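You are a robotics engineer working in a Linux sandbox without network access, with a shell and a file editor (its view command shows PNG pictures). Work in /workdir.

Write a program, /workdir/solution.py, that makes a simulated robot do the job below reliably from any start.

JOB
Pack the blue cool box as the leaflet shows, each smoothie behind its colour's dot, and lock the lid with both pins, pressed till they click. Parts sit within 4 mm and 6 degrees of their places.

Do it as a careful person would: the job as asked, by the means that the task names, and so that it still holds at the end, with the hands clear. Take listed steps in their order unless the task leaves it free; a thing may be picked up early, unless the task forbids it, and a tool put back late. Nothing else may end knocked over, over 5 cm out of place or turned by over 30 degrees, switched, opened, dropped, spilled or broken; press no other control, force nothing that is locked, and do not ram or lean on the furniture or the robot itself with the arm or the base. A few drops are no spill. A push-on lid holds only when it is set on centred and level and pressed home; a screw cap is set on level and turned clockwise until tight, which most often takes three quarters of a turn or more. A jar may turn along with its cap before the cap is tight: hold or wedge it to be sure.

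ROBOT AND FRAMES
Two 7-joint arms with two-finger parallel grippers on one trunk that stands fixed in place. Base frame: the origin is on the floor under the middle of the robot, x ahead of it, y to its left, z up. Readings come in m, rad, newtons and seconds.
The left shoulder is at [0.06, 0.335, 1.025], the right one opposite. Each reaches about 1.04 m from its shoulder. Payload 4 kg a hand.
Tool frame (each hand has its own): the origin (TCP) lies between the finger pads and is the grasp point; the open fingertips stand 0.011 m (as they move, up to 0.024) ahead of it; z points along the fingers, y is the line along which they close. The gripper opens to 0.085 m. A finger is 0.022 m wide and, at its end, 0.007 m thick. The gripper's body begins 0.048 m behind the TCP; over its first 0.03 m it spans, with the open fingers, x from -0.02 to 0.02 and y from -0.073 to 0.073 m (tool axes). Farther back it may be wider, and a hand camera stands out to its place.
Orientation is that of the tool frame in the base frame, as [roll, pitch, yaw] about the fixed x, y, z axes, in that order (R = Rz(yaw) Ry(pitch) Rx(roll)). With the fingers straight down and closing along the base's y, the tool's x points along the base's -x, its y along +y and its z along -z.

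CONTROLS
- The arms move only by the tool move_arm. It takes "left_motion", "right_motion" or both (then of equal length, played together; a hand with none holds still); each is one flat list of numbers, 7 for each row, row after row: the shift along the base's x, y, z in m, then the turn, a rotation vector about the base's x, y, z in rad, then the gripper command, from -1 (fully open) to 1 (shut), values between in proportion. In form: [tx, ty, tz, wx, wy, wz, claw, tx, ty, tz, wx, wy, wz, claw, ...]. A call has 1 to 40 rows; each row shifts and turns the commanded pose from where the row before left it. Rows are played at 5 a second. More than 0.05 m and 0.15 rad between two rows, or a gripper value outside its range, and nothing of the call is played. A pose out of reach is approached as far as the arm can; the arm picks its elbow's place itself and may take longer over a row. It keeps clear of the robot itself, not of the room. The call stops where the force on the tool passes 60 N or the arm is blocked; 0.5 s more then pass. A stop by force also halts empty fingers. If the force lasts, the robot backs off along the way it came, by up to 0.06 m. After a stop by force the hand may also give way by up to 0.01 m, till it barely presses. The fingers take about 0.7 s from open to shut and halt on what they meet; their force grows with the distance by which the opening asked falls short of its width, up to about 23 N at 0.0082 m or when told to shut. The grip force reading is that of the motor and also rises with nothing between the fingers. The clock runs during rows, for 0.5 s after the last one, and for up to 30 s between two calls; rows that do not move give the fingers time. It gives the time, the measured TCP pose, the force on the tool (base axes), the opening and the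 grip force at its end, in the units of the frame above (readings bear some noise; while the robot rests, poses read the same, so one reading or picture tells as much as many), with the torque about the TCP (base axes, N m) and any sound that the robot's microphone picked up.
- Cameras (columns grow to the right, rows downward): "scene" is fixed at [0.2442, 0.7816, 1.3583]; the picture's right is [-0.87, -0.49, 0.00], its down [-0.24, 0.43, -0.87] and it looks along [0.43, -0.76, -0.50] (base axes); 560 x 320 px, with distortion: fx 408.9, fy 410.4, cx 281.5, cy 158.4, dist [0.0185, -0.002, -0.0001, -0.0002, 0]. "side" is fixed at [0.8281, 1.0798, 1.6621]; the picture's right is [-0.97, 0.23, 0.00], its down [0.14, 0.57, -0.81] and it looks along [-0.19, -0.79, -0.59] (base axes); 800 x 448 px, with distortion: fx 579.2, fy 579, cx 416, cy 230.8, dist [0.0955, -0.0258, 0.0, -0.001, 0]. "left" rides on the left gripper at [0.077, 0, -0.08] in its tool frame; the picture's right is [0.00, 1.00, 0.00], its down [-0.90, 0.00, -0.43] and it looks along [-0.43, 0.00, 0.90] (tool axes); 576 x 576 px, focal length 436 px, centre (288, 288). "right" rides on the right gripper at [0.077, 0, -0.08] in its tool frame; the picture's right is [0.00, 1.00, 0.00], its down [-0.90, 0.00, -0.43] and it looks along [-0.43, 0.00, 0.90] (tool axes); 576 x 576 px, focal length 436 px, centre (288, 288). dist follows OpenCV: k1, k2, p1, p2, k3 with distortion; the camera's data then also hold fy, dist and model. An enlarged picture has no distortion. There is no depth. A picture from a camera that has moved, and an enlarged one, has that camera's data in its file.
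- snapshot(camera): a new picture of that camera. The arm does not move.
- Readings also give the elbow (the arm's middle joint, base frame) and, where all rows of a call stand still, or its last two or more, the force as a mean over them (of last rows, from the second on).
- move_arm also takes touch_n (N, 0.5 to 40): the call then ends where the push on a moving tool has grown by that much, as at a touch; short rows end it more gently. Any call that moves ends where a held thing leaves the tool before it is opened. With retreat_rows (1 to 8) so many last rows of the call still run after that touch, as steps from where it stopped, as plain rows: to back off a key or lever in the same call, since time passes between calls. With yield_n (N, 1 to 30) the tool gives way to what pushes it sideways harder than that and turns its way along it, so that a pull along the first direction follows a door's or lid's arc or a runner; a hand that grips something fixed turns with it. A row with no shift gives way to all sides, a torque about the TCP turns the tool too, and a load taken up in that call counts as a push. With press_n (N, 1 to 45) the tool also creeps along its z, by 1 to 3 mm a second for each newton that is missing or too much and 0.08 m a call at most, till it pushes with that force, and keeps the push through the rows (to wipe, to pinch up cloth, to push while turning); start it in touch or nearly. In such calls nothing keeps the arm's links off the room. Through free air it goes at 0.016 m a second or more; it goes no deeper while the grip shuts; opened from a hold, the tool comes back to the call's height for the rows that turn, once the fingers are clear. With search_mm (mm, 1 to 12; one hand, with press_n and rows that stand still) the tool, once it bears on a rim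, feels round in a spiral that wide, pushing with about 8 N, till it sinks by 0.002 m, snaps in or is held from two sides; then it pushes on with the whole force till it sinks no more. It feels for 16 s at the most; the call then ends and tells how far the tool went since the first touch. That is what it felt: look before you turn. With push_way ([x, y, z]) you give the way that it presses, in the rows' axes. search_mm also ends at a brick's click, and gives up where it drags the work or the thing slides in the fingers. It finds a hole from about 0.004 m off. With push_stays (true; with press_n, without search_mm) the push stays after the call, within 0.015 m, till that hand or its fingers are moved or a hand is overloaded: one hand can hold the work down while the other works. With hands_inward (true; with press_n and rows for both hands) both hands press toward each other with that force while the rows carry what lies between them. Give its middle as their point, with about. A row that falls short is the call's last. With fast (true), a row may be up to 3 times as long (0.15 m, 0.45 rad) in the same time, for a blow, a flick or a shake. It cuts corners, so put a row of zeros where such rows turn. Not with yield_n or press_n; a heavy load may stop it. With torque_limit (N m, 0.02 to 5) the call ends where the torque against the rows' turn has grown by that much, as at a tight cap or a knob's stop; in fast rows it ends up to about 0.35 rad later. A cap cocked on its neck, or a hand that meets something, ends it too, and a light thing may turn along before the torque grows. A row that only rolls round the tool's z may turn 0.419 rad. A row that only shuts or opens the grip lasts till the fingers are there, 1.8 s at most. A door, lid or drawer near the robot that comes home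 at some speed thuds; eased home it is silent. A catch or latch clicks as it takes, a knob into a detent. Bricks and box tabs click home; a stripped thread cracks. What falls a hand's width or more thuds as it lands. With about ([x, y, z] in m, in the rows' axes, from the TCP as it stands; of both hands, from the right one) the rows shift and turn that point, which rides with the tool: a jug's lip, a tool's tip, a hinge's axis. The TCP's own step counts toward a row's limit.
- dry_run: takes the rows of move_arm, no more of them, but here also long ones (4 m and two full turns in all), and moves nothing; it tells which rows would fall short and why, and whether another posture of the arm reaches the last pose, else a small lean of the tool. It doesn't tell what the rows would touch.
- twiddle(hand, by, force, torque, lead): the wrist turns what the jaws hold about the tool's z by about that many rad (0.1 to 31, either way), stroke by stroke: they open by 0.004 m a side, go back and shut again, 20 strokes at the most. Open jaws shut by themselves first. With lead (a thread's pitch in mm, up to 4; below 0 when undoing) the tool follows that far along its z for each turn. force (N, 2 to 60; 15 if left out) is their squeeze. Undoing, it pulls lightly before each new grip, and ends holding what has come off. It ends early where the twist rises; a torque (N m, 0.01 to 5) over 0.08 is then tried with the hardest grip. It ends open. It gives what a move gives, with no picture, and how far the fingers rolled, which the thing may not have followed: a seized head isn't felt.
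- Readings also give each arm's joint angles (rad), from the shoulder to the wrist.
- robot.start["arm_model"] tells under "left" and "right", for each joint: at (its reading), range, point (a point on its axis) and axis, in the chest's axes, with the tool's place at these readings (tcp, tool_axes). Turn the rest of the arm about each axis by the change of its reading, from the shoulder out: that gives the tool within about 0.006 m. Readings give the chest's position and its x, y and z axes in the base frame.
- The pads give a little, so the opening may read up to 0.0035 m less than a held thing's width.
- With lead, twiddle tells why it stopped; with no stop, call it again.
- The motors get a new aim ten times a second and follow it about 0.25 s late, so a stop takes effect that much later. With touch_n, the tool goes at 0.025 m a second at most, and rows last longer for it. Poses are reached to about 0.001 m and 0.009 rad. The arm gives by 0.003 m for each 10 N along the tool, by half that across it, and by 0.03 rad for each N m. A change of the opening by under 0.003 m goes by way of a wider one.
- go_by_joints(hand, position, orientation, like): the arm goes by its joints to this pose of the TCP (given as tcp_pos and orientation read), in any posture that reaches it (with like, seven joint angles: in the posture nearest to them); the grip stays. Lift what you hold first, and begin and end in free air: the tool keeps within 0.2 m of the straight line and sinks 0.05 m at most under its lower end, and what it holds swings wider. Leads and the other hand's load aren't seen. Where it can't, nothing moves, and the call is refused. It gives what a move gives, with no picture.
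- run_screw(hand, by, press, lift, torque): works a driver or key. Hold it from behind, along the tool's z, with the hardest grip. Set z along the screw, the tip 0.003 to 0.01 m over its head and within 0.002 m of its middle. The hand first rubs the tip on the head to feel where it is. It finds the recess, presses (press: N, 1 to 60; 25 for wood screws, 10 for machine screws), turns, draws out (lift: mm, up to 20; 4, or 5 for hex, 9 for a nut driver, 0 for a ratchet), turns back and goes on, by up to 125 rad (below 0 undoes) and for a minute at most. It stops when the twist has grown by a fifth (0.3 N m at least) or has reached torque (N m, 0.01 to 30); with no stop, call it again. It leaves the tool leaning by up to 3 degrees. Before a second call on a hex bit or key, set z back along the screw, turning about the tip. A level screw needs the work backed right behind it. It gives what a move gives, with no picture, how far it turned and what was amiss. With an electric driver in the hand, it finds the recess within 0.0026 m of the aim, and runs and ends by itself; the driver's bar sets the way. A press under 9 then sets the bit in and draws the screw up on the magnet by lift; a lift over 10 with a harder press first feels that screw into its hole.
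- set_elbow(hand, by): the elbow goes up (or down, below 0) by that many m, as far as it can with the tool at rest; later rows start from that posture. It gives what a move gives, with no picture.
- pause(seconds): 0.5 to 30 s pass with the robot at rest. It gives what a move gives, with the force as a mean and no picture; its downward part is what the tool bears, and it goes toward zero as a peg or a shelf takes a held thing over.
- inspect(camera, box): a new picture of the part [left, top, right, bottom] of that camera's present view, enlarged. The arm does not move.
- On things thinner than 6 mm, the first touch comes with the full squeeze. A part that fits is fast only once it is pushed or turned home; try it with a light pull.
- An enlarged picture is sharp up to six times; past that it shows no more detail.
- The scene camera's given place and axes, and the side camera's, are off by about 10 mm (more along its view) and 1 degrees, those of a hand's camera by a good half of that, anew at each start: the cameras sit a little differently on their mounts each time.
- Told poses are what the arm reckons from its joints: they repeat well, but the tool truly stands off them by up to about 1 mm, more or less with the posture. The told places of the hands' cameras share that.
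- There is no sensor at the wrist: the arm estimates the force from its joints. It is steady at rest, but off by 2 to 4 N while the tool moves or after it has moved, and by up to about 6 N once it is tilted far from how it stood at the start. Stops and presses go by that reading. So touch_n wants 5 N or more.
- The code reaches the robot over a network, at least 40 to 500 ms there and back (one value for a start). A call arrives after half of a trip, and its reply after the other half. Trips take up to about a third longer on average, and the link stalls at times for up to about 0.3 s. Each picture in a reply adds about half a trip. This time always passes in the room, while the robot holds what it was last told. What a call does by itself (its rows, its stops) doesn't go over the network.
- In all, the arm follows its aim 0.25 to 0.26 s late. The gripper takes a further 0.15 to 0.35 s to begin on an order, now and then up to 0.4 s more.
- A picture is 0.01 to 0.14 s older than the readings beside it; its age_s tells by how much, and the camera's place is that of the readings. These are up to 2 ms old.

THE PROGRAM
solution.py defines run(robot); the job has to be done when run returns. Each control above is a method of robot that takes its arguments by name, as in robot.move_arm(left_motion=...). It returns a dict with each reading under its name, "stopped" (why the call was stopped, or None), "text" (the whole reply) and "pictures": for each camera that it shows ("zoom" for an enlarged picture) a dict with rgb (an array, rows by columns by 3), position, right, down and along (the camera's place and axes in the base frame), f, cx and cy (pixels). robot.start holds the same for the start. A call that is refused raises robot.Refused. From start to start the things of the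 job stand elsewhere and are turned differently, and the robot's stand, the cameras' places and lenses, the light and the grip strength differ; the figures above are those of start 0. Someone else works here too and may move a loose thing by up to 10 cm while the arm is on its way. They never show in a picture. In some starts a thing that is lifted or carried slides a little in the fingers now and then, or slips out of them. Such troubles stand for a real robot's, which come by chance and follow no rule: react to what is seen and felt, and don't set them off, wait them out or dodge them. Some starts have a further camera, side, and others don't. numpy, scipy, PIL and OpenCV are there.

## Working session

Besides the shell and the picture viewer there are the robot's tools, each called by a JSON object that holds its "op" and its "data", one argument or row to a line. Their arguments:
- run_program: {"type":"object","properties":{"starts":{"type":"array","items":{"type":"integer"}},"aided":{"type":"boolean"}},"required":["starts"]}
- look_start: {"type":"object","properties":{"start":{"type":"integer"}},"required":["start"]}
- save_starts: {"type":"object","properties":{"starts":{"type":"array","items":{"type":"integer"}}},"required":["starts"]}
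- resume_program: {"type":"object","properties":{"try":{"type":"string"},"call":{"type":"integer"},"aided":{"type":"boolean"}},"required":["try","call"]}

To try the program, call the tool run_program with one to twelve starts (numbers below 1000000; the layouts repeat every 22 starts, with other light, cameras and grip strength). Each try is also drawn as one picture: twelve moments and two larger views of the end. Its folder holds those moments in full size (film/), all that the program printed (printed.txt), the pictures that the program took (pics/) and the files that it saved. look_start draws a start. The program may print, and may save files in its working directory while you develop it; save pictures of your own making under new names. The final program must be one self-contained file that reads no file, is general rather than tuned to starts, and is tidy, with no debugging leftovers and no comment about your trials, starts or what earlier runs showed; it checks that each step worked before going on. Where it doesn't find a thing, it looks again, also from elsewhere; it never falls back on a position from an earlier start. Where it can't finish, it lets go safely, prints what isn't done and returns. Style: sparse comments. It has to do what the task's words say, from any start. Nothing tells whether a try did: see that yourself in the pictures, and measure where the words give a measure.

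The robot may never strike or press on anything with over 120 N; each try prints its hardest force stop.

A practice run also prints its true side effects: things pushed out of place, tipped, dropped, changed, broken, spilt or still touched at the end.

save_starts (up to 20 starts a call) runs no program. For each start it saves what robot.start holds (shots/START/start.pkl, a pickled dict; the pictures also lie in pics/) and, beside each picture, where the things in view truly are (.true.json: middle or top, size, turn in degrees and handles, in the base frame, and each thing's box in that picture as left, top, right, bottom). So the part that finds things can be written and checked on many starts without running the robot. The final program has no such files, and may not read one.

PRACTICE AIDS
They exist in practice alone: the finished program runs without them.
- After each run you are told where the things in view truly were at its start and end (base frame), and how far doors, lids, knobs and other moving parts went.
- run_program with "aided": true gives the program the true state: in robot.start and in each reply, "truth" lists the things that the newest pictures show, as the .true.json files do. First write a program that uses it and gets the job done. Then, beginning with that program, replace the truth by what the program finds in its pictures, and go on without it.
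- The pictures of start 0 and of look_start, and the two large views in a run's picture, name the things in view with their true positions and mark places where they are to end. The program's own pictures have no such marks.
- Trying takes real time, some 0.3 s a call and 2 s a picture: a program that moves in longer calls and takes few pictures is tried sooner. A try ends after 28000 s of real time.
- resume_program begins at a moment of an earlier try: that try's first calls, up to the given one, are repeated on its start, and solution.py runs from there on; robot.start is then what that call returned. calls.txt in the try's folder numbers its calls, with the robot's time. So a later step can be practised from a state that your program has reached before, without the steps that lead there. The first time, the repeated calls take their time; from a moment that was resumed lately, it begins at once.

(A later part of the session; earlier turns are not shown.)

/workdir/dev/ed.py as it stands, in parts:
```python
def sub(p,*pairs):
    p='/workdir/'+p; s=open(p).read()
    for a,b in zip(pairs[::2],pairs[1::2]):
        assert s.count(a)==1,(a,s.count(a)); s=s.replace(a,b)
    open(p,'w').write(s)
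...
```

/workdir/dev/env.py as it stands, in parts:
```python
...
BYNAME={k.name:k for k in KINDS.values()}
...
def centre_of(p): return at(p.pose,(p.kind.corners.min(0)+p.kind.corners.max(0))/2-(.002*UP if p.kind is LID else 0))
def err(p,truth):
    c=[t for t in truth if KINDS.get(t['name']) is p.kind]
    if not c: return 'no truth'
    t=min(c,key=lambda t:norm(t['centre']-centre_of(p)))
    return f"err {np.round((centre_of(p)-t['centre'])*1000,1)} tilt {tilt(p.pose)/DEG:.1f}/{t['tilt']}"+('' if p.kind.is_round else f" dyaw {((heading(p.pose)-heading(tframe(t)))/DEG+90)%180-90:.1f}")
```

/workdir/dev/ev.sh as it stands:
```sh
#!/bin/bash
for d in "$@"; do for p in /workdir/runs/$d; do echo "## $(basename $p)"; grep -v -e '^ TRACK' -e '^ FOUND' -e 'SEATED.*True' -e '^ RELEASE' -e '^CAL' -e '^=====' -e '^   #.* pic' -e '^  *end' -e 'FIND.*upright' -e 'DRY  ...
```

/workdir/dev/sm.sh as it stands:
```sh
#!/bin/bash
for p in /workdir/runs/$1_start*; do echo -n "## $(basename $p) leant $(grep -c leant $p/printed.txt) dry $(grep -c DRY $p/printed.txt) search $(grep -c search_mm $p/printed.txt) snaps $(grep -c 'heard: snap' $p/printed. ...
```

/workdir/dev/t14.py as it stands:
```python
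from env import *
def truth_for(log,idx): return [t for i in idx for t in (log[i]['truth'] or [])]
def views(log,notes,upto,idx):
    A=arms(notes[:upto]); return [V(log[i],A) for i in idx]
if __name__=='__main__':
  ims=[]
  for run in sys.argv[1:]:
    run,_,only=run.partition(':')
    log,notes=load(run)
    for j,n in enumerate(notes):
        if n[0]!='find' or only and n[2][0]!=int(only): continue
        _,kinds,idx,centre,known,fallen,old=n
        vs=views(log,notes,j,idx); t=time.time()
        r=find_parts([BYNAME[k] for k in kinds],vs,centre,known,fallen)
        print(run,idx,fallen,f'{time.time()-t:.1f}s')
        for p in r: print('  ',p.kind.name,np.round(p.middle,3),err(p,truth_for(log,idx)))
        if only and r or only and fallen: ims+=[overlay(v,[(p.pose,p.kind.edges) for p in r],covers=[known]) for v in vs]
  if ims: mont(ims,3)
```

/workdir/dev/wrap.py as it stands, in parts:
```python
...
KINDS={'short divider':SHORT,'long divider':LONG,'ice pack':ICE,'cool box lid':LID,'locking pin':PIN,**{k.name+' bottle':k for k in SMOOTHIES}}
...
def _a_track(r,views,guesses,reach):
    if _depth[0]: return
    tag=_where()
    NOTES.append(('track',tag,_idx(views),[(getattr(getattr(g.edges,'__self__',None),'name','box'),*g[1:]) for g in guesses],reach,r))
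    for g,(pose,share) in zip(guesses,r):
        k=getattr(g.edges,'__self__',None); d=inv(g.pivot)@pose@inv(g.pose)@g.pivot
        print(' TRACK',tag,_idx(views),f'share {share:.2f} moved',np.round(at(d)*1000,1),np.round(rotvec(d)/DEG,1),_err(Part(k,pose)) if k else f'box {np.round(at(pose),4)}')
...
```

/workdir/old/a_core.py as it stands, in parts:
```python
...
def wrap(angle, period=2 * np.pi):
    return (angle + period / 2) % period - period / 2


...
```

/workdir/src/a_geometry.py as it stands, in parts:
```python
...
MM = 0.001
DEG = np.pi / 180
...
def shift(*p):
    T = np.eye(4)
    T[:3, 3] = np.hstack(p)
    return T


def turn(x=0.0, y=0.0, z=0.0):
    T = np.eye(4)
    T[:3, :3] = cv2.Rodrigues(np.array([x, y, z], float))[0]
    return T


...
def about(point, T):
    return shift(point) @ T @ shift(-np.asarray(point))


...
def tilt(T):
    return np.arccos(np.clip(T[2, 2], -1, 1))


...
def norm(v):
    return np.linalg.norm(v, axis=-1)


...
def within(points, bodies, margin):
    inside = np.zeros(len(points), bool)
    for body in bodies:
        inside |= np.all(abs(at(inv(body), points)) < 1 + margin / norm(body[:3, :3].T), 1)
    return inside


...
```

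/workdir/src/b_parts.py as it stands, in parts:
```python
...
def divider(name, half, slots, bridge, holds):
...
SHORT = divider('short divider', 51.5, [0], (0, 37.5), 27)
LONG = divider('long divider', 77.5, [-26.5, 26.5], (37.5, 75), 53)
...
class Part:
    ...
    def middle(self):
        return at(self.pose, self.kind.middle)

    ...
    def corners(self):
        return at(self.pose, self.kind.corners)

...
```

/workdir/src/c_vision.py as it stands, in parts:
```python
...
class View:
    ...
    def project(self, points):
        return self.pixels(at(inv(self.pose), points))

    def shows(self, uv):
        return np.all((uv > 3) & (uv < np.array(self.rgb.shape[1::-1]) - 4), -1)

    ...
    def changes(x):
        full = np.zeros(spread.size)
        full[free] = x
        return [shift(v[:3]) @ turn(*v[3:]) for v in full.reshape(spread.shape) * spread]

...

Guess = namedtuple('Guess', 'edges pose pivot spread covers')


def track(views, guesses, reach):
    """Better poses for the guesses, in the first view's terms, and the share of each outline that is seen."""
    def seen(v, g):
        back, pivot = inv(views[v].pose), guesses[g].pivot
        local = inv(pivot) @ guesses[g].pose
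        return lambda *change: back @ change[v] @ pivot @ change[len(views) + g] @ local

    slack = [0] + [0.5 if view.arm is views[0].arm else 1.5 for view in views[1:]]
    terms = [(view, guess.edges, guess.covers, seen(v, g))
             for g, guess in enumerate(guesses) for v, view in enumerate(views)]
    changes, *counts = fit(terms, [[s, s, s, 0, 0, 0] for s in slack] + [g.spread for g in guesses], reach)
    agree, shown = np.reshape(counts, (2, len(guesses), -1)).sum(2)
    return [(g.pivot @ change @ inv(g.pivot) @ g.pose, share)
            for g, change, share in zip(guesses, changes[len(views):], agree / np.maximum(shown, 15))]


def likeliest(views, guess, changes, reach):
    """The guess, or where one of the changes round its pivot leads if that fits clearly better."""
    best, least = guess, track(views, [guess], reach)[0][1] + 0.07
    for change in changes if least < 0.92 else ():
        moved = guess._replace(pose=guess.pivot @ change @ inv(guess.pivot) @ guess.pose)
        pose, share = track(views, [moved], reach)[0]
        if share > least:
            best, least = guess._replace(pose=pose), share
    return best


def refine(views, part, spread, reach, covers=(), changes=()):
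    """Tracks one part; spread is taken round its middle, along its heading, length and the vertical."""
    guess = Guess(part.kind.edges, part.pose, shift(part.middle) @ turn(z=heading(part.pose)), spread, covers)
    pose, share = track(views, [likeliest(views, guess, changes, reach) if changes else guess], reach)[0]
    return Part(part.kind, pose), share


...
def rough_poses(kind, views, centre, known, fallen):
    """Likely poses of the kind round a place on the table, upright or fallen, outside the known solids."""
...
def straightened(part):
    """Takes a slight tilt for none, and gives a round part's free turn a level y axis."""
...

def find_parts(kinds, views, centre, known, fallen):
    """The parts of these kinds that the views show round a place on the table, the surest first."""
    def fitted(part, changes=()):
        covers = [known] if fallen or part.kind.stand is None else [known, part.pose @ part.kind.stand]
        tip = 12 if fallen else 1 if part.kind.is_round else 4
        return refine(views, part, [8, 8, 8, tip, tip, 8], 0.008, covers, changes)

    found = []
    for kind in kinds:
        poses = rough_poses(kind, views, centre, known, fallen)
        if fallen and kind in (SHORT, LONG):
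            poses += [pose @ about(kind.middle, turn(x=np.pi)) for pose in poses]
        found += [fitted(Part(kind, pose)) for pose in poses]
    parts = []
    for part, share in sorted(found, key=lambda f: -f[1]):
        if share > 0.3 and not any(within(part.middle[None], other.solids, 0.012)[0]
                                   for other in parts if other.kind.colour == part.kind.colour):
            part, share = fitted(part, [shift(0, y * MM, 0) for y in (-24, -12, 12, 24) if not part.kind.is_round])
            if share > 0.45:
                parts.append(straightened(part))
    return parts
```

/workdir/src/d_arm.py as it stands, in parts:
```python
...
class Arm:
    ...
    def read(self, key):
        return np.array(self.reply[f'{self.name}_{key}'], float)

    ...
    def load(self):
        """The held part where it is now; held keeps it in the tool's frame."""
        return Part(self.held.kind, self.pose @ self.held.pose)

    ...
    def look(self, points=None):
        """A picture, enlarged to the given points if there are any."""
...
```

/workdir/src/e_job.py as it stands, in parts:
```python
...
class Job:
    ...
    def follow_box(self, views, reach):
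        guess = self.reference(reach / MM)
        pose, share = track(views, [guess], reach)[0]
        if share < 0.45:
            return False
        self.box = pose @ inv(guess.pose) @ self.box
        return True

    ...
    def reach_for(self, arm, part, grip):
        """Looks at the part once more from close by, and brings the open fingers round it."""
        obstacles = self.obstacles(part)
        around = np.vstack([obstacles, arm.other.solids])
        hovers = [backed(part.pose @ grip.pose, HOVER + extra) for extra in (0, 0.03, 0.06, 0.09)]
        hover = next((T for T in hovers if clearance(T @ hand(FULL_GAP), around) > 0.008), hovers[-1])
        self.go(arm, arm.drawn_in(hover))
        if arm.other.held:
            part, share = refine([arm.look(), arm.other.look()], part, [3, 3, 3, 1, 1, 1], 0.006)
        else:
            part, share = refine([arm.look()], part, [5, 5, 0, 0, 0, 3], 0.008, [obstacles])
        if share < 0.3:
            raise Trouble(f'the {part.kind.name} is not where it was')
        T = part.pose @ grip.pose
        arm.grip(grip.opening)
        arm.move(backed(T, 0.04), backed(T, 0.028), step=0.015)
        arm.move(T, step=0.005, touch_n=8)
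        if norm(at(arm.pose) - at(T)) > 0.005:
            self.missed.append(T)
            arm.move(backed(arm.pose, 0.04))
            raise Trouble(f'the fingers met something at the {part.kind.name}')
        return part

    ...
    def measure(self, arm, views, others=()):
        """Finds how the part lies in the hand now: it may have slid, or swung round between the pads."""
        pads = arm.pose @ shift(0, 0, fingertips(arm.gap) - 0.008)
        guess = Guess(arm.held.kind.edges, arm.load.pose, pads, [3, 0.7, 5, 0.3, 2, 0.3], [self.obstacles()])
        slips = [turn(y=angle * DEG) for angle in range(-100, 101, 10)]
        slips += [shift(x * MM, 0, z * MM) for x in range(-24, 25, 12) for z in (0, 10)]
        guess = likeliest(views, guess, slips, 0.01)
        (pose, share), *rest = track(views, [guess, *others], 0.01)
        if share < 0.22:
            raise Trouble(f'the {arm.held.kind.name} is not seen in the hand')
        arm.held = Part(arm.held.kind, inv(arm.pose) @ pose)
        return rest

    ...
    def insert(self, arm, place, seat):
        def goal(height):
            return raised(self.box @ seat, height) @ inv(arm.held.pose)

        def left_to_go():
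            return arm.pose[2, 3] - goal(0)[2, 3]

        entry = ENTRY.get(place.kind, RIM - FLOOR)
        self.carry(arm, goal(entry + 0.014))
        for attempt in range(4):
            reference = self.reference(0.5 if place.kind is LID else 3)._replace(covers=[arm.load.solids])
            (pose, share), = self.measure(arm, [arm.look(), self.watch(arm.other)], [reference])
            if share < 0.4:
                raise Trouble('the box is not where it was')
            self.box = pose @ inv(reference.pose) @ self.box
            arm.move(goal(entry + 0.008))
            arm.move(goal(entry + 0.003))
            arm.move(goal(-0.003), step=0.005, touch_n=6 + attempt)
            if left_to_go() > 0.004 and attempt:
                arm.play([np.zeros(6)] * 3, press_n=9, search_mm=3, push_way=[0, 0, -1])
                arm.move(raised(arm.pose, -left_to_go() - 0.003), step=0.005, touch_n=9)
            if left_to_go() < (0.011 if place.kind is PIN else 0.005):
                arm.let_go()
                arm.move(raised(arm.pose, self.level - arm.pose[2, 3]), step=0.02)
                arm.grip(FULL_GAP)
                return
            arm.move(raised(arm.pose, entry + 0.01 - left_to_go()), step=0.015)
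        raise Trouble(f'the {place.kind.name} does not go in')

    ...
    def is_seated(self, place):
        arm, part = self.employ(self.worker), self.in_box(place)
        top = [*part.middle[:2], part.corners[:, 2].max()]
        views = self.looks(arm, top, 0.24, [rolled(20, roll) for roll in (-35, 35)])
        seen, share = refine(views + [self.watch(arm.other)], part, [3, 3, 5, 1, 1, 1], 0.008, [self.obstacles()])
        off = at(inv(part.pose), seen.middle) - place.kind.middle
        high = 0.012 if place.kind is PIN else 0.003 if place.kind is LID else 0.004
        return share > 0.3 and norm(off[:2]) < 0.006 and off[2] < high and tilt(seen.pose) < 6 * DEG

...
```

View /workdir/dev/a.png

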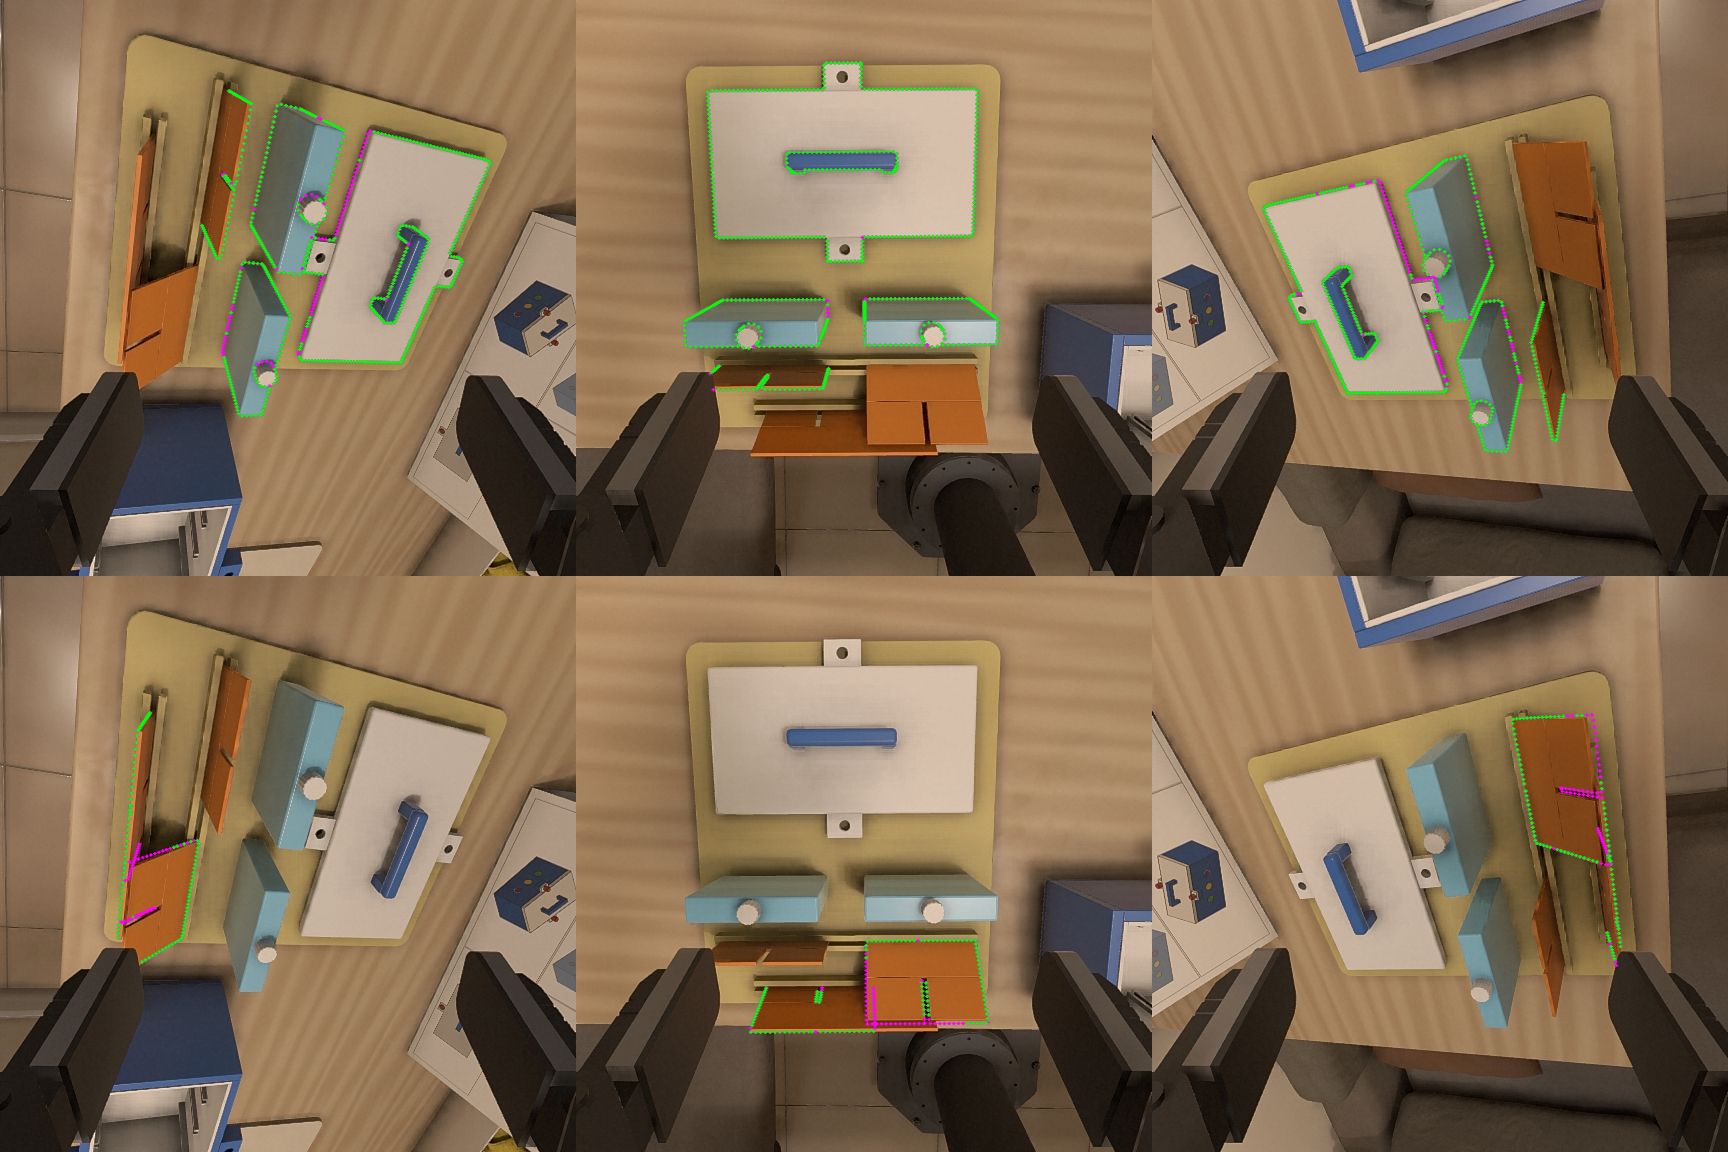

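```bash
cd /workdir && dev/ev.sh 012_start7 | head -40; grep -e 'FOUND.*divider' -e '=====' -e 'TRACK take' runs/012_start7/printed.txt | cut -c1-200 | head -40
```

```text
## 012_start7
INJECTED DROP short divider 9
 #71 l insert/carry t 121.3 [0.594, 0.1349, 0.9563] F [0.1, -1.4, -0.6] gap 0.0849 ['left the tool']
the short divider slipped out of the left hand; looking again.
SEATED short divider False
FIND [22, 23, 24] fallen 12.4s
 #106 l insert t 186.7 [0.5852, -0.0458, 0.8313] F [1.0, -0.5, 2.5] gap 0.0028 {'touch_n': 6} ["stopped in row 23 TOUCH
 #123 l take/reach_for t 210.1 [0.5148, 0.191, 0.7734] F [-0.6, -0.2, 2.2] gap 0.0161 {'touch_n': 8} ["stopped in row 5 TOUCH
the fingers met something at the short divider; looking again.
SEATED short divider False
FIND [36, 37, 38] fallen 10.8s
 #151 l take/reach_for t 267.9 [0.5151, 0.1911, 0.7733] F [-0.2, 0.9, 2.9] gap 0.0161 {'touch_n': 8} ["stopped in row 4 TOUCH
the fingers met something at the short divider; looking again.
SEATED short divider False
FIND [44, 45, 46] fallen 11.0s
no hand can get at the short divider; looking again.
SEATED short divider False
FIND [51, 52, 53] fallen 10.6s
no hand can get at the short divider; looking again.
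SEATED short divider False
FIND [58, 59, 60] fallen 9.7s
no hand can get at the short divider; looking again.
SEATED short divider False
FIND [65, 66, 67] fallen 9.8s
 #238 l take/reach_for t 428.4 [0.5162, 0.1892, 0.7734] F [-0.3, 1.4, 2.4] gap 0.0161 {'touch_n': 8} ["stopped in row 4 TOUCH
the fingers met something at the short divider; looking again.
SEATED short divider False
FIND [73, 74, 75] fallen 10.0s
no hand can get at the short divider; looking again.
SEATED short divider False
Stopped: the short divider could not be put in its place. Not done: short divider, long divider, ice pack, ice pack, green smoothie, green smoothie, yellow smoothie, yellow smoothie, purple smoothie, 
 FOUND short divider [0.593 0.361 0.783] tilt 3.0 yaw 0.9 | err [-0.2 -0.4 -1.7] true tilt 3 yaw -89.0
 FOUND long divider [0.549 0.292 0.783] tilt 3.6 yaw 1.0 | err [-0.4  0.  -2. ] true tilt 3 yaw -89.0
 FOUND short divider [0.595 0.224 0.783] tilt 3.5 yaw 1.1 | err [-0.1 -0.6 -1.9] true tilt 3 yaw -89.0
===== left short divider [0.595 0.224 0.783] tilt 3.5 yaw 1.1 | err [-0.1 -0.6 -1.9] true tilt 3 yaw -89.0 grip [ 0.  0. 79.] [-0. -0. -1.] (0.003, 0.016, 0.0) 0
 TRACK take/reach_for [17] share 0.69 moved [0.4 0.4 0. ] [ 0.  -0.  -0.1] short divider [0.595 0.225 0.783] tilt 3.5 yaw 1.0 | err [ 0.3 -0.1 -1.9] true tilt 3 yaw -89.0
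 FOUND short divider [0.593 0.361 0.784] tilt 3.0 yaw 0.9 | err [-0.  -0.3 -1.4] true tilt 3 yaw -89.0
 FOUND long divider [0.549 0.292 0.783] tilt 3.6 yaw 1.0 | err [-0.4 -0.2 -1.7] true tilt 3 yaw -89.0
 FOUND short divider [0.532 0.149 0.747] tilt 81.0 yaw 110.9 | err [-0.6 -0.7 -1.9] true tilt 82 yaw -159.0
 FOUND short divider [0.532 0.149 0.747] tilt 98.5 yaw -69.0 | err [-0.8 -0.7 -2.1] true tilt 82 yaw -159.0
 FOUND short divider [0.532 0.149 0.747] tilt 98.5 yaw -69.0 | err [-0.8 -0.7 -2.1] true tilt 82 yaw -159.0
===== left short divider [0.593 0.361 0.784] tilt 3.0 yaw 0.9 | err [-0.  -0.3 -1.4] true tilt 3 yaw -89.0 grip [-0.  0. 79.] [ 0. -0. -1.] (0.003, 0.016, 0.0) 0
 TRACK take/reach_for [25] share 0.87 moved [-0.5 -1.4  0. ] [-0.  0. -0.] short divider [0.592 0.359 0.784] tilt 3.0 yaw 0.9 | err [-0.5 -1.6 -1.4] true tilt 3 yaw -89.0
===== left short divider [0.532 0.149 0.747] tilt 81.0 yaw 110.9 | err [-0.6 -0.7 -1.9] true tilt 82 yaw -159.0 grip [-9.  0. 77.] [ 0.56 -0.   -0.83] (0.003, 0.016, 0.0) -34
 TRACK take/reach_for [31] share 0.50 moved [-2.7 -0.9 -0. ] [0.  0.  1.4] short divider [0.534 0.147 0.747] tilt 81.0 yaw 112.3 | err [ 1.2 -2.9 -1.9] true tilt 82 yaw -159.0
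 FOUND long divider [0.549 0.292 0.783] tilt 3.8 yaw 1.0 | err [-0.2 -0.3 -2. ] true tilt 4 yaw -89.0
 FOUND short divider [0.534 0.146 0.747] tilt 81.6 yaw 110.9 | err [-1.  -0.9 -2.1] true tilt 82 yaw -159.0
 FOUND short divider [0.534 0.146 0.747] tilt 81.6 yaw 110.9 | err [-0.9 -0.9 -2.1] true tilt 82 yaw -159.0
 FOUND short divider [0.534 0.146 0.747] tilt 98.2 yaw -69.1 | err [-1.  -0.8 -2.1] true tilt 82 yaw -159.0
===== left short divider [0.534 0.146 0.747] tilt 81.6 yaw 110.9 | err [-1.  -0.9 -2.1] true tilt 82 yaw -159.0 grip [-9.  0. 77.] [ 0.56 -0.   -0.83] (0.003, 0.016, 0.0) -34
 TRACK take/reach_for [39] share 0.55 moved [-1.5 -0.7 -0. ] [0.  0.  1.2] short divider [0.535 0.145 0.747] tilt 81.6 yaw 112.0 | err [ 0.3 -2.1 -2.1] true tilt 82 yaw -159.0
 FOUND long divider [0.549 0.292 0.783] tilt 4.1 yaw 1.0 | err [-0.1 -0.3 -1.7] true tilt 4 yaw -89.0
 FOUND short divider [0.535 0.145 0.747] tilt 81.7 yaw 110.3 | err [-1.3 -0.9 -2.5] true tilt 82 yaw -159.0
 FOUND short divider [0.535 0.145 0.747] tilt 98.1 yaw -69.7 | err [-1.3 -0.9 -2.4] true tilt 82 yaw -159.0
 FOUND long divider [0.549 0.292 0.783] tilt 4.0 yaw 1.0 | err [-0.  -0.2 -1.8] true tilt 4 yaw -89.0
 FOUND short divider [0.535 0.145 0.746] tilt 81.8 yaw 110.3 | err [-1.4 -0.9 -2.8] true tilt 82 yaw -159.0
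 FOUND short divider [0.535 0.145 0.746] tilt 98.3 yaw -69.7 | err [-1.3 -1.  -2.6] true tilt 82 yaw -159.0
 FOUND short divider [0.535 0.145 0.746] tilt 81.7 yaw 110.3 | err [-1.3 -0.9 -2.7] true tilt 82 yaw -159.0
 FOUND long divider [0.549 0.292 0.783] tilt 3.8 yaw 1.0 | err [ 0.1 -0.2 -1.5] true tilt 4 yaw -89.0
 FOUND short divider [0.535 0.145 0.746] tilt 81.7 yaw 110.3 | err [-1.2 -0.9 -2.9] true tilt 82 yaw -159.0
 FOUND short divider [0.535 0.145 0.746] tilt 98.2 yaw -69.7 | err [-1.2 -0.9 -2.9] true tilt 82 yaw -159.0
 FOUND short divider [0.535 0.145 0.746] tilt 98.2 yaw -69.7 | err [-1.2 -0.9 -2.9] true tilt 82 yaw -159.0
 FOUND long divider [0.549 0.292 0.783] tilt 4.0 yaw 1.0 | err [-0.2 -0.3 -1.9] true tilt 4 yaw -89.0
 FOUND short divider [0.535 0.145 0.747] tilt 81.4 yaw 110.3 | err [-1.4 -1.  -2.4] true tilt 82 yaw -159.0
 FOUND short divider [0.534 0.145 0.746] tilt 98.0 yaw -69.7 | err [-1.5 -0.9 -2.7] true tilt 82 yaw -159.0
 FOUND short divider [0.534 0.145 0.746] tilt 98.0 yaw -69.7 | err [-1.5 -0.9 -2.7] true tilt 82 yaw -159.0
===== left short divider [0.535 0.145 0.747] tilt 81.4 yaw 110.3 | err [-1.4 -1.  -2.4] true tilt 82 yaw -159.0 grip [-9.  0. 77.] [ 0.56 -0.   -0.83] (0.003, 0.016, 0.0) -34
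 TRACK take/reach_for [68] share 0.49 moved [-2.2 -0.9  0. ] [-0.  -0.   1.4] short divider [0.536 0.143 0.747] tilt 81.4 yaw 111.7 | err [ 0.3 -2.8 -2.4] true tilt 82 yaw -159.0
 FOUND long divider [0.549 0.292 0.783] tilt 4.1 yaw 1.0 | err [-0.  -0.4 -1.8] true tilt 4 yaw -89.0
 FOUND short divider [0.536 0.142 0.746] tilt 81.9 yaw 110.5 | err [-0.6 -1.  -1.8] true tilt 83 yaw -159.0
 FOUND short divider [0.536 0.142 0.746] tilt 98.2 yaw -69.5 | err [-0.6 -1.  -1.6] true tilt 83 yaw -159.0
```

```bash
cd /workdir && dev/ev.sh 012_start4 | head -50; grep -e 'FOUND short' -e '=====' -e 'TRACK take' -e 'measure.*divider' runs/012_start4/printed.txt | cut -c1-200 | head -40
```

```text
## 012_start4
 #40 r set_up/study_box t 69.2 [0.4185, -0.3291, 1.0895] F [-1.2, 0.0, -0.1] gap 0.0853 ['right hand out of reach, approached as far as the arm can: row 9 (row 9: joint 6, 7 at its end (1 is at the sh
INJECTED DROP short divider 3
 #73 l insert/carry t 129.9 [0.5842, 0.1843, 0.9017] F [-0.2, 0.5, 0.0] gap 0.0853 ['left the tool']
the short divider slipped out of the left hand; looking again.
SEATED short divider False
FIND [22, 23, 24] fallen 10.6s
INJECTED DROP short divider 13
 #127 l insert/carry t 233.2 [0.5903, 0.0668, 0.9558] F [1.4, -0.6, 0.4] gap 0.0853 ['heard: thud', 'left the tool']
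the short divider slipped out of the left hand; looking again.
SEATED short divider False
FIND [36, 37, 38] fallen 15.1s
the fingers did not get the short divider; looking again.
SEATED short divider False
FIND [44, 45, 46] fallen 14.7s
 #191 l insert t 356.0 [0.5886, 0.0069, 0.944] F [-0.8, -0.1, 2.1] gap 0.0029 {'touch_n': 6} ["stopped in row 3 TOUCH
 #197 l insert t 362.2 [0.5895, 0.0072, 0.9437] F [-0.7, 1.3, -0.2] gap 0.0029 {'touch_n': 7} ["stopped in row 3 TOUCH
 #198 l insert t 379.6 [0.5871, 0.006, 0.9368] F [-3.8, 1.4, 7.7] gap 0.0029 {'press_n': 9, 'search_mm': 3, 'push_way': [0, 0, -1]} ['the left tool went since the first touch: [-0.0031, -0.0006, -0.00
 #199 l insert t 381.2 [0.5857, 0.0049, 0.9336] F [-3.4, 0.2, 3.1] gap 0.0029 {'touch_n': 9} ["stopped in row 4 TOUCH
 #205 l insert t 387.9 [0.5924, 0.0065, 0.9426] F [-0.1, 0.4, -1.0] gap 0.0029 {'touch_n': 8} ["stopped in row 4 TOUCH
 #206 l insert t 405.4 [0.5935, 0.0066, 0.9398] F [-3.1, 2.2, 7.3] gap 0.0031 {'press_n': 9, 'search_mm': 3, 'push_way': [0, 0, -1]} ['the left tool went since the first touch: [0.0012, -0.0003, -0.00
 #207 l insert t 407.0 [0.5924, 0.0052, 0.9336] F [-3.1, 0.9, 4.4] gap 0.0029 {'touch_n': 9} ["stopped in row 4 TOUCH
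 #213 l insert t 413.6 [0.5957, 0.0076, 0.9413] F [0.2, 0.8, 0.9] gap 0.0029 {'touch_n': 9} ["stopped in row 4 TOUCH
 #214 l insert t 431.0 [0.594, 0.0062, 0.9389] F [0.8, -1.1, 7.0] gap 0.0029 {'press_n': 9, 'search_mm': 3, 'push_way': [0, 0, -1]} ['the left tool went since the first touch: [-0.0015, -0.0013, -0.00
 #215 l insert t 432.8 [0.5925, 0.0065, 0.9312] F [-3.6, 0.8, 2.8] gap 0.0029 {'touch_n': 9} ["stopped in row 5 TOUCH
the short divider does not go in; looking again.
 #220 l clear_hands/set_down t 440.9 [0.5436, 0.2822, 0.8578] F [1.2, -0.9, 0.1] gap 0.0029 {'touch_n': 6} ["stopped in row 3 TOUCH
SEATED short divider False
FIND [60, 61, 62] fallen 14.4s
no hand can get at the short divider; looking again.
SEATED short divider False
FIND [67, 68, 69] fallen 15.8s
no hand can get at the short divider; looking again.
SEATED short divider False
FIND [74, 75, 76] fallen 16.1s
the short divider is not where it was; looking again.
SEATED short divider False
FIND [82, 83, 84] fallen 14.0s
the short divider is not where it was; looking again.
SEATED short divider False
Stopped: the short divider could not be put in its place. Not done: short divider, long divider, ice pack, ice pack, green smoothie, green smoothie, yellow smoothie, yellow smoothie, purple smoothie, 
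 FOUND short divider [0.586 0.326 0.785] tilt 3.1 yaw -1.8 | err [ 1.2 -0.2 -0.4] true tilt 3 yaw -92.0
 FOUND short divider [0.581 0.19  0.785] tilt 3.5 yaw -2.0 | err [ 0.4 -0.3 -0.4] true tilt 3 yaw -92.0
===== left short divider [0.581 0.19  0.785] tilt 3.5 yaw -2.0 | err [ 0.4 -0.3 -0.4] true tilt 3 yaw -92.0 grip [ 0.  0. 79.] [-0. -0. -1.] (0.003, 0.016, 0.0) 0
 TRACK take/reach_for [17] share 0.56 moved [ 0.1 -6.2  0. ] [-0.  -0.   0.2] short divider [0.581 0.183 0.785] tilt 3.5 yaw -1.8 | err [ 0.4 -6.5 -0.4] true tilt 3 yaw -92.0
 FOUND short divider [0.586 0.326 0.785] tilt 3.1 yaw -1.9 | err [ 1.1 -0.4 -0.3] true tilt 3 yaw -92.0
 FOUND short divider [0.582 0.187 0.784] tilt 6.6 yaw -1.9 | err [ 0.3 -0.3 -0.6] true tilt 6 yaw -92.0
===== left short divider [0.586 0.326 0.785] tilt 3.1 yaw -1.9 | err [ 1.1 -0.4 -0.3] true tilt 3 yaw -92.0 grip [-0.  0. 79.] [ 0. -0. -1.] (0.003, 0.016, 0.0) 0
 TRACK take/reach_for [25] share 0.46 moved [-0.8  6.5  0. ] [ 0.   0.  -0.1] short divider [0.586 0.332 0.785] tilt 3.1 yaw -1.9 | err [ 0.6  6.1 -0.3] true tilt 3 yaw -92.0
 TRACK insert/measure [26, 27] share 0.89 moved [-5.6  0.1 -1.2] [ 0.2  0.4 -0.2] short divider [ 0.584 -0.046  0.916] tilt 0.7 yaw -89.8 | err [ 1.6 -0.5  0.1] true tilt 0 yaw -180.0
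===== left short divider [0.582 0.187 0.784] tilt 6.6 yaw -1.9 | err [ 0.3 -0.3 -0.6] true tilt 6 yaw -92.0 grip [-3. -0. 79.] [ 0.17  0.   -0.98] (0.003, 0.016, 0.0) 10
 TRACK take/reach_for [31] share 0.95 moved [0.4 0.2 0. ] [ 0.  -0.  -0.2] short divider [0.583 0.187 0.784] tilt 6.6 yaw -2.1 | err [ 0.7 -0.1 -0.6] true tilt 6 yaw -92.0
 FOUND short divider [0.538 0.234 0.808] tilt 5.8 yaw 178.0 | err [-41.6 224.8  54.3] true tilt 90 yaw -93.0
===== left short divider [0.538 0.234 0.808] tilt 5.8 yaw 178.0 | err [-41.6 224.8  54.3] true tilt 90 yaw -93.0 grip [-0.  0. 79.] [ 0. -0. -1.] (0.003, 0.016, 0.0) 0
 TRACK take/reach_for [39] share 0.48 moved [ 3.8  3.7 -0. ] [ 0.  -0.   0.2] short divider [0.534 0.23  0.808] tilt 5.8 yaw 178.1 | err [-45.6 221.2  54.3] true tilt 90 yaw -93.0
 FOUND short divider [0.539 0.286 0.789] tilt 4.5 yaw 177.6 | err [-41.1 276.9  35.2] true tilt 90 yaw -93.0
===== left short divider [0.539 0.286 0.789] tilt 4.5 yaw 177.6 | err [-41.1 276.9  35.2] true tilt 90 yaw -93.0 grip [-0.  0. 79.] [ 0. -0. -1.] (0.003, 0.016, 0.0) 0
 TRACK take/reach_for [47] share 0.74 moved [-1.   3.9  0. ] [-0.   0.   0.6] short divider [0.54  0.282 0.789] tilt 4.5 yaw 178.2 | err [-40.2 272.9  35.2] true tilt 90 yaw -93.0
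 TRACK insert/measure [48, 49] share 0.51 moved [-1.4  0.1  3.9] [ 0.4  0.3 -0. ] short divider [0.586 0.007 0.911] tilt 0.6 yaw -89.8 | err [ -1.   52.6 120.7] true tilt 0 yaw -180.0
 TRACK insert/measure [50, 51] share 0.58 moved [ 0.   0.1 -0.5] [0.4 0.3 0. ] short divider [0.587 0.006 0.909] tilt 0.4 yaw -90.0 | err [  0.2  51.7 119.4] true tilt 0 yaw -180.0
 TRACK insert/measure [52, 53] share 0.55 moved [-0.6 -0.3  0.6] [ 0.2  4.7 -0.1] short divider [0.591 0.006 0.908] tilt 9.0 yaw -88.2 | err [  3.9  52.2 117.6] true tilt 0 yaw -180.0
 TRACK insert/measure [54, 55] share 0.55 moved [-1.   0.3 -1.3] [ 0.1  7.8 -0.3] short divider [0.593 0.006 0.909] tilt 8.0 yaw -87.5 | err [  5.   51.8 118.7] true tilt 0 yaw -180.0
 FOUND short divider [0.544 0.275 0.725] tilt 13.7 yaw 178.4 | err [-36.8 266.  -28.7] true tilt 90 yaw -93.0
 FOUND short divider [0.544 0.278 0.727] tilt 14.1 yaw 178.4 | err [-36.8 268.6 -27.4] true tilt 90 yaw -93.0
 FOUND short divider [0.541 0.221 0.766] tilt 10.9 yaw 178.3 | err [-40.1 211.6  12.5] true tilt 90 yaw -93.0
===== left short divider [0.541 0.221 0.766] tilt 10.9 yaw 178.3 | err [-40.1 211.6  12.5] true tilt 90 yaw -93.0 grip [-5. -0. 79.] [ 0.31  0.   -0.95] (0.003, 0.016, 0.0) 18
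 TRACK take/reach_for [77] share 0.29 moved [-6.7 -0.8 -0. ] [ 0.  -0.   1.1] short divider [0.548 0.221 0.766] tilt 10.9 yaw 179.4 | err [-33.4 212.2  12.5] true tilt 90 yaw -93.0
 FOUND short divider [0.543 0.272 0.767] tilt 10.6 yaw 178.2 | err [-38.5 262.9  12.7] true tilt 90 yaw -93.0
===== left short divider [0.543 0.272 0.767] tilt 10.6 yaw 178.2 | err [-38.5 262.9  12.7] true tilt 90 yaw -93.0 grip [ -3. -53.  71.] [ 0.17  0.85 -0.49] (0.003, 0.017, 1.0) 10
 TRACK take/reach_for [85] share 0.05 moved [ 0.2  0.2 -0. ] [-0.  -0.  -0.7] short divider [0.542 0.272 0.767] tilt 10.6 yaw 177.5 | err [-38.7 262.8  12.7] true tilt 90 yaw -93.0
```

```bash
cd /workdir && for f in runs/0{07,08,09,10,11}_*/printed.txt; do grep -H -B4 'left the tool' $f | grep -v pic | sed -E 's/\] \[-?[0-9.]+, -?[0-9.]+, -?[0-9.]+\] F/] F/; s/runs.//; s/.printed.txt//; s/  */ /g' | grep -E 'left the tool| take t' | cut -c1-260; done
```

```text
007_start10: #40 l t 105.9 [0.606, 0.2036, 0.9432] F [-2.3, -0.7, -0.3] gap 0.0 stopped in row 7 (left hand): the held thing left the tool; the commanded pose is now the measured one ['stopped in row 7 (left hand): the held thing left the tool; the commanded p
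007_start10: #68 l t 158.2 [0.5704, 0.1118, 0.9529] F [-2.5, -2.5, 0.4] gap 0.0 stopped in row 13 (left hand): the held thing left the tool; the commanded pose is now the measured one ['heard: thud, thud', 'stopped in row 13 (left hand): the held thing left th
007_start15: #39 l t 79.8 [0.5813, 0.1738, 0.9526] F [-1.8, -3.0, 0.1] gap 0.0 stopped in row 8 (left hand): the held thing left the tool; the commanded pose is now the measured one ['stopped in row 8 (left hand): the held thing left the tool; the commanded po
007_start3: #88 l t 153.4 [0.627, 0.1007, 0.9908] F [-0.4, -1.8, -0.4] gap 0.0 stopped in row 12 (left hand): the held thing left the tool; the commanded pose is now the measured one ['heard: thud', 'stopped in row 12 (left hand): the held thing left the tool;
007_start3: #167 r t 275.0 [0.667, -0.313, 0.9649] F [-1.7, 2.0, -0.5] gap 0.0 stopped in row 7 (right hand): the held thing left the tool; the commanded pose is now the measured one ['stopped in row 7 (right hand): the held thing left the tool; the commanded 
007_start5: #207 r t 365.9 [0.6331, -0.2255, 0.9795] F [1.2, 1.7, -0.8] gap 0.0 stopped in row 15 (right hand): the held thing left the tool; the commanded pose is now the measured one ['heard: thud', 'stopped in row 15 (right hand): the held thing left the to
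007_start7: #208 r t 355.6 [0.6905, -0.397, 0.981] F [-1.6, 2.4, 0.6] gap 0.0 stopped in row 8 (right hand): the held thing left the tool; the commanded pose is now the measured one ['stopped in row 8 (right hand): the held thing left the tool; the commanded p
007_start7: #231 l t 390.5 [0.6703, 0.1855, 0.9296] F [0.2, -2.7, -0.2] gap 0.0 stopped in row 12 (left hand): the held thing left the tool; the commanded pose is now the measured one ['heard: thud', 'stopped in row 12 (left hand): the held thing left the tool
007_start7: #243 r t 415.1 [0.6323, -0.1288, 0.9351] F [0.0, 0.6, 2.0] gap 0.0 stopped in row 15 (right hand): the held thing left the tool; the commanded pose is now the measured one ['heard: thud', 'stopped in row 15 (right hand): the held thing left the too
010_start15- #532 r take t 816.8 [0.6577, -0.4071, 0.8534] F [-1.1, 0.0, -0.2] gap 0.03 ['hardest press of base, trunk or arm so far: 64 N', 'stops so far: 2']
010_start15: #534 r insert/carry t 818.9 [0.6569, -0.3937, 0.9841] F [-0.1, 1.1, 1.4] gap 0.0 ['hardest press of base, trunk or arm so far: 64 N', 'stops so far: 2', 'stopped in row 7 (right hand): the held thing left the tool; the commanded pose is now the me
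011_start1- #153 l take t 259.8 [0.6323, 0.2051, 0.8629] F [0.7, 1.0, 2.1] gap 0.0161 
011_start1: #156 l insert/carry t 263.7 [0.6238, 0.1386, 0.9914] F [1.1, 0.5, 1.9] gap 0.0 ['heard: thud', 'stopped in row 14 (left hand): the held thing left the tool; the commanded pose is now the measured one']
011_start3- #144 l take t 202.9 [0.6488, 0.2236, 0.8643] F [0.7, 1.1, -0.5] gap 0.0159 
011_start3: #146 l insert/carry t 205.1 [0.6412, 0.1823, 0.9915] F [-0.4, -2.5, -1.2] gap 0.0 ['stopped in row 8 (left hand): the held thing left the tool; the commanded pose is now the measured one']
011_start3- #351 r take t 520.1 [0.5851, -0.3088, 0.8545] F [-1.5, 1.1, 0.5] gap 0.0299 
011_start3: #353 r insert/carry t 522.1 [0.5837, -0.292, 0.9837] F [0.2, 4.7, -1.5] gap 0.0 ['stopped in row 7 (right hand): the held thing left the tool; the commanded pose is now the measured one']
011_start5- #180 l take t 270.0 [0.6671, 0.3393, 0.8642] F [2.2, 0.1, 0.6] gap 0.0159 
011_start5: #182 l insert/carry t 272.1 [0.6649, 0.3306, 0.9917] F [1.2, -1.6, -1.6] gap 0.0 ['stopped in row 7 (left hand): the held thing left the tool; the commanded pose is now the measured one']
011_start8- #72 l take t 120.5 [0.5962, 0.2394, 0.8265] F [-1.9, -1.0, 0.5] gap 0.0032 
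011_start8: #74 l insert/carry t 122.9 [0.5956, 0.2114, 0.9597] F [-0.6, -2.1, -0.8] gap 0.0 ['stopped in row 8 (left hand): the held thing left the tool; the commanded pose is now the measured one']
011_start8- #713 l take t 1283.8 [0.7521, 0.3115, 0.8044] F [-0.2, -0.2, 0.3] gap 0.0141 
011_start8: #715 l insert/carry t 1286.3 [0.7321, 0.2745, 0.9286] F [-0.3, -1.3, 0.0] gap 0.0 ['stopped in row 8 (left hand): the held thing left the tool; the commanded pose is now the measured one']
```

```bash
cd /workdir && cp -r src old/src_012 && cat dev/ed.py && cat > dev/e1.py <<'EOF'
from ed import *
P='/workdir/src/c_vision.py'
sub(P,'''Guess = namedtuple('Guess', 'edges pose pivot spread covers')
''','''Guess = namedtuple('Guess', 'edges pose pivot spread covers')
Match = namedtuple('Match', 'pose share points')
''',
'''    """Better poses for the guesses, in the first view's terms, and the share of each outline that is seen."""''',
'''    """Better poses for the guesses, in the first view's terms, and how much of each outline is seen."""''',
'''    return [(g.pivot @ change @ inv(g.pivot) @ g.pose, share)
            for g, change, share in zip(guesses, changes[len(views):], agree / np.maximum(shown, 15))]''',
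'''    return [Match(g.pivot @ change @ inv(g.pivot) @ g.pose, points / max(most, 15), points)
            for g, change, points, most in zip(guesses, changes[len(views):], agree, shown)]''',
'''track(views, [guess], reach)[0][1] + 0.07''','''track(views, [guess], reach)[0].share + 0.07''',
'''        pose, share = track(views, [moved], reach)[0]''','''        pose, share, _ = track(views, [moved], reach)[0]''',
'''def refine(views, part, spread, reach, covers=(), changes=()):''','''def refine(views, part, spread, reach, covers=()):''',
'''    pose, share = track(views, [likeliest(views, guess, changes, reach) if changes else guess], reach)[0]
    return Part(part.kind, pose), share''','''    match = track(views, [guess], reach)[0]
    return Part(part.kind, match.pose), match''')
s=open(P).read()
s=s[:s.index('def find_parts')]+'''def lookalikes(part, kinds):
    """What else a flat part could be: the same further along or upside down, or the other divider."""
    flips = (0, np.pi) if part.kind in (SHORT, LONG) else (0,)
    return [Part(kind, part.pose @ shift(0, y * MM, 0) @ about(kind.middle, turn(x=flip)))
            for kind in kinds if kind.colour == part.kind.colour and not kind.is_round
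            for y in (-26, -13, 0, 13, 26) for flip in flips]


def find_parts(kinds, views, centre, known, fallen):
    """The parts of these kinds that the views show round a place on the table, the surest first."""
    def fitted(part, others=()):
        covers = [known, *(other.solids for other in others if other is not part)]
        standing = tilt(part.pose) < 9 * DEG
        if standing and part.kind.stand is not None:
            covers.append(part.pose @ part.kind.stand)
        tip = 12 if not standing else 1 if part.kind.is_round else 4
        return refine(views, part, [8, 8, 8, tip, tip, 8], 0.008, covers)

    def merit(found):
        part, match = found
        return match.points * match.share ** 0.3 * (part.corners[:, 2].min() > centre[2] - 0.008)

    def is_new(part):
        return not any(within(part.middle[None], other.solids, 0.012)[0]
                       for other in parts if other.kind.colour == part.kind.colour)

    rough = [Part(kind, pose) for kind in kinds for lying in {False, fallen}
             for pose in rough_poses(kind, views, centre, known, lying)]
    parts = []
    for part, match in sorted(map(fitted, rough), key=merit, reverse=True):
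        if match.share > 0.25 and is_new(part):
            part, match = max((fitted(guess, parts) for guess in [part] + lookalikes(part, kinds)), key=merit)
            if match.share > 0.33 and merit((part, match)) and is_new(part):
                parts.append(part)
    found = sorted((fitted(part, parts) for part in parts), key=lambda found: -found[1].share)
    return [straightened(part) for part, match in found if match.share > 0.45 and match.points > 25
            and sum(view.shows(view.project(part.corners)).all() for view in views) > 1]
'''
open(P,'w').write(s)
P='/workdir/src/e_job.py'
sub(P,'''        pose, share = track(views, [guess], reach)[0]''','''        pose, share, _ = track(views, [guess], reach)[0]''',
'''            part, share = refine([arm.look(), arm.other.look()]''','''            part, match = refine([arm.look(), arm.other.look()]''',
'''            part, share = refine([arm.look()], part, [5, 5, 0, 0, 0, 3], 0.008, [obstacles])
        if share < 0.3:''','''            part, match = refine([arm.look()], part, [5, 5, 0, 0, 0, 3], 0.008, [obstacles])
        if match.share < 0.3:''',
'''(pose, share), *rest = track''','''(pose, share, _), *rest = track''',
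'''(pose, share), = self.measure''','''(pose, share, _), = self.measure''',
'''seen, share = refine(views''','''seen, match = refine(views''',
'''return share > 0.3 and norm(off''','''return match.share > 0.24 and norm(off''')
P='/workdir/dev/wrap.py'
sub(P,'for g,(pose,share) in zip(guesses,r):','for g,(pose,share,_) in zip(guesses,r):','for g in guesses],reach,r))','for g in guesses],reach,[tuple(m[:2]) for m in r]))')
EOF
cd dev && python3 e1.py && cat > t17.py <<'EOF'
# replay all surveys of runs with nothing known but box/packed/racks; compare with truth
from t14 import *
from multiprocessing import Pool
_ref=refine
def job(a):
    run,j=a; log,notes=load(run); _,kinds,idx,centre,known,_,old=notes[j]
    fallen=j+1<len(notes) and notes[j+1][0]=='find' and notes[j+1][2]==idx or notes[j][5]
    vs=views(log,notes,j,idx); t=time.process_time()
    r=find_parts([BYNAME[k] for k in kinds],vs,centre,known,fallen)
    tr=truth_for(log,idx); out=[]; used=[]
    for p in r:
        c=[x for x in tr if KINDS.get(x['name']) is p.kind]
        x=min(c,key=lambda x:norm(x['centre']-centre_of(p)),default=None)
        e=norm(x['centre']-centre_of(p))*1000 if x else 999
        if e<12: used.append(x['centre'])
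        if e>4 or abs(tilt(p.pose)/DEG-x['tilt'])>5: out.append(f"BAD {p.kind.name} {np.round(centre_of(p),3)} {err(p,tr)}")
    seen=[]
    for x in tr:
        k=KINDS.get(x['name'])
        if k and k.name in kinds and not any(norm(np.subtract(x['centre'],u))<.005 for u in used+seen) and norm(np.subtract(x['centre'],centre)[:2])<.2 and not(abs(x['centre'][0]-.585)<.06 and abs(x['centre'][1]+.02)<.11 and x['tilt']<5):
            seen.append(x['centre']); out.append(f"MISS {k.name} {x['centre']} tilt {x['tilt']}")
    return f"{run} {idx[0]} {'F' if fallen else 'U'} {centre[:2]} n={len(r)} {time.process_time()-t:.0f}s "+' | '.join(out),bool(out)
if __name__=='__main__':
    jobs=[]
    for pat in sys.argv[1:]:
        for d in sorted(glob.glob('/workdir/runs/'+pat)):
            run=d.split('/')[-1]; _,notes=load(run)
            jobs+=[(run,j) for j,n in enumerate(notes) if n[0]=='find' and not(notes[j-1][0]=='find' and notes[j-1][2]==n[2])]
    with Pool(os.cpu_count()) as p: R=p.map(job,jobs,1)
    for s,bad in R:
        if bad: print(s)
    print(len(R),'surveys',sum(b for _,b in R),'with remarks')
EOF
nproc; export OMP_NUM_THREADS=1 OPENBLAS_NUM_THREADS=1; time python3 t17.py '012*' '011*'
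```

```text
def sub(p,*pairs):
    p='/workdir/'+p; s=open(p).read()
    for a,b in zip(pairs[::2],pairs[1::2]):
        assert s.count(a)==1,(a,s.count(a)); s=s.replace(a,b)
    open(p,'w').write(s)
def between(p,a,b,new):
    p='/workdir/'+p; s=open(p).read(); i=s.index(a); j=s.index(b,i+1) if b else len(s)
    open(p,'w').write(s[:i]+new+s[j:])
2Traceback (most recent call last):
  File "/workdir/dev/e1.py", line 3, in <module>
    sub(P,'''Guess = namedtuple('Guess', 'edges pose pivot spread covers')
    ~~~^^^^^^^^^^^^^^^^^^^^^^^^^^^^^^^^^^^^^^^^^^^^^^^^^^^^^^^^^^^^^^^^^^^
    ''','''Guess = namedtuple('Guess', 'edges pose pivot spread covers')
    ^^^^^^^^^^^^^^^^^^^^^^^^^^^^^^^^^^^^^^^^^^^^^^^^^^^^^^^^^^^^^^^^^^^^
    ...<12 lines>...
        return Part(part.kind, pose), share''','''    match = track(views, [guess], reach)[0]
        ^^^^^^^^^^^^^^^^^^^^^^^^^^^^^^^^^^^^^^^^^^^^^^^^^^^^^^^^^^^^^^^^^^^^^^^^^^^^^^^^^^^^^
        return Part(part.kind, match.pose), match''')
        ^^^^^^^^^^^^^^^^^^^^^^^^^^^^^^^^^^^^^^^^^^^^^
  File "/workdir/dev/ed.py", line 2, in sub
    p='/workdir/'+p; s=open(p).read()
                       ~~~~^^^
FileNotFoundError: [Errno 2] No such file or directory: '/workdir//workdir/src/c_vision.py'
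Traceback (most recent call last):
  File "/workdir/dev/t17.py", line 4, in <module>
    run,i=a.split(':'); log,notes=load(run)
    ^^^^^
ValueError: not enough values to unpack (expected 2, got 1)

real	0m0.682s
user	0m0.391s
sys	0m0.125s
```

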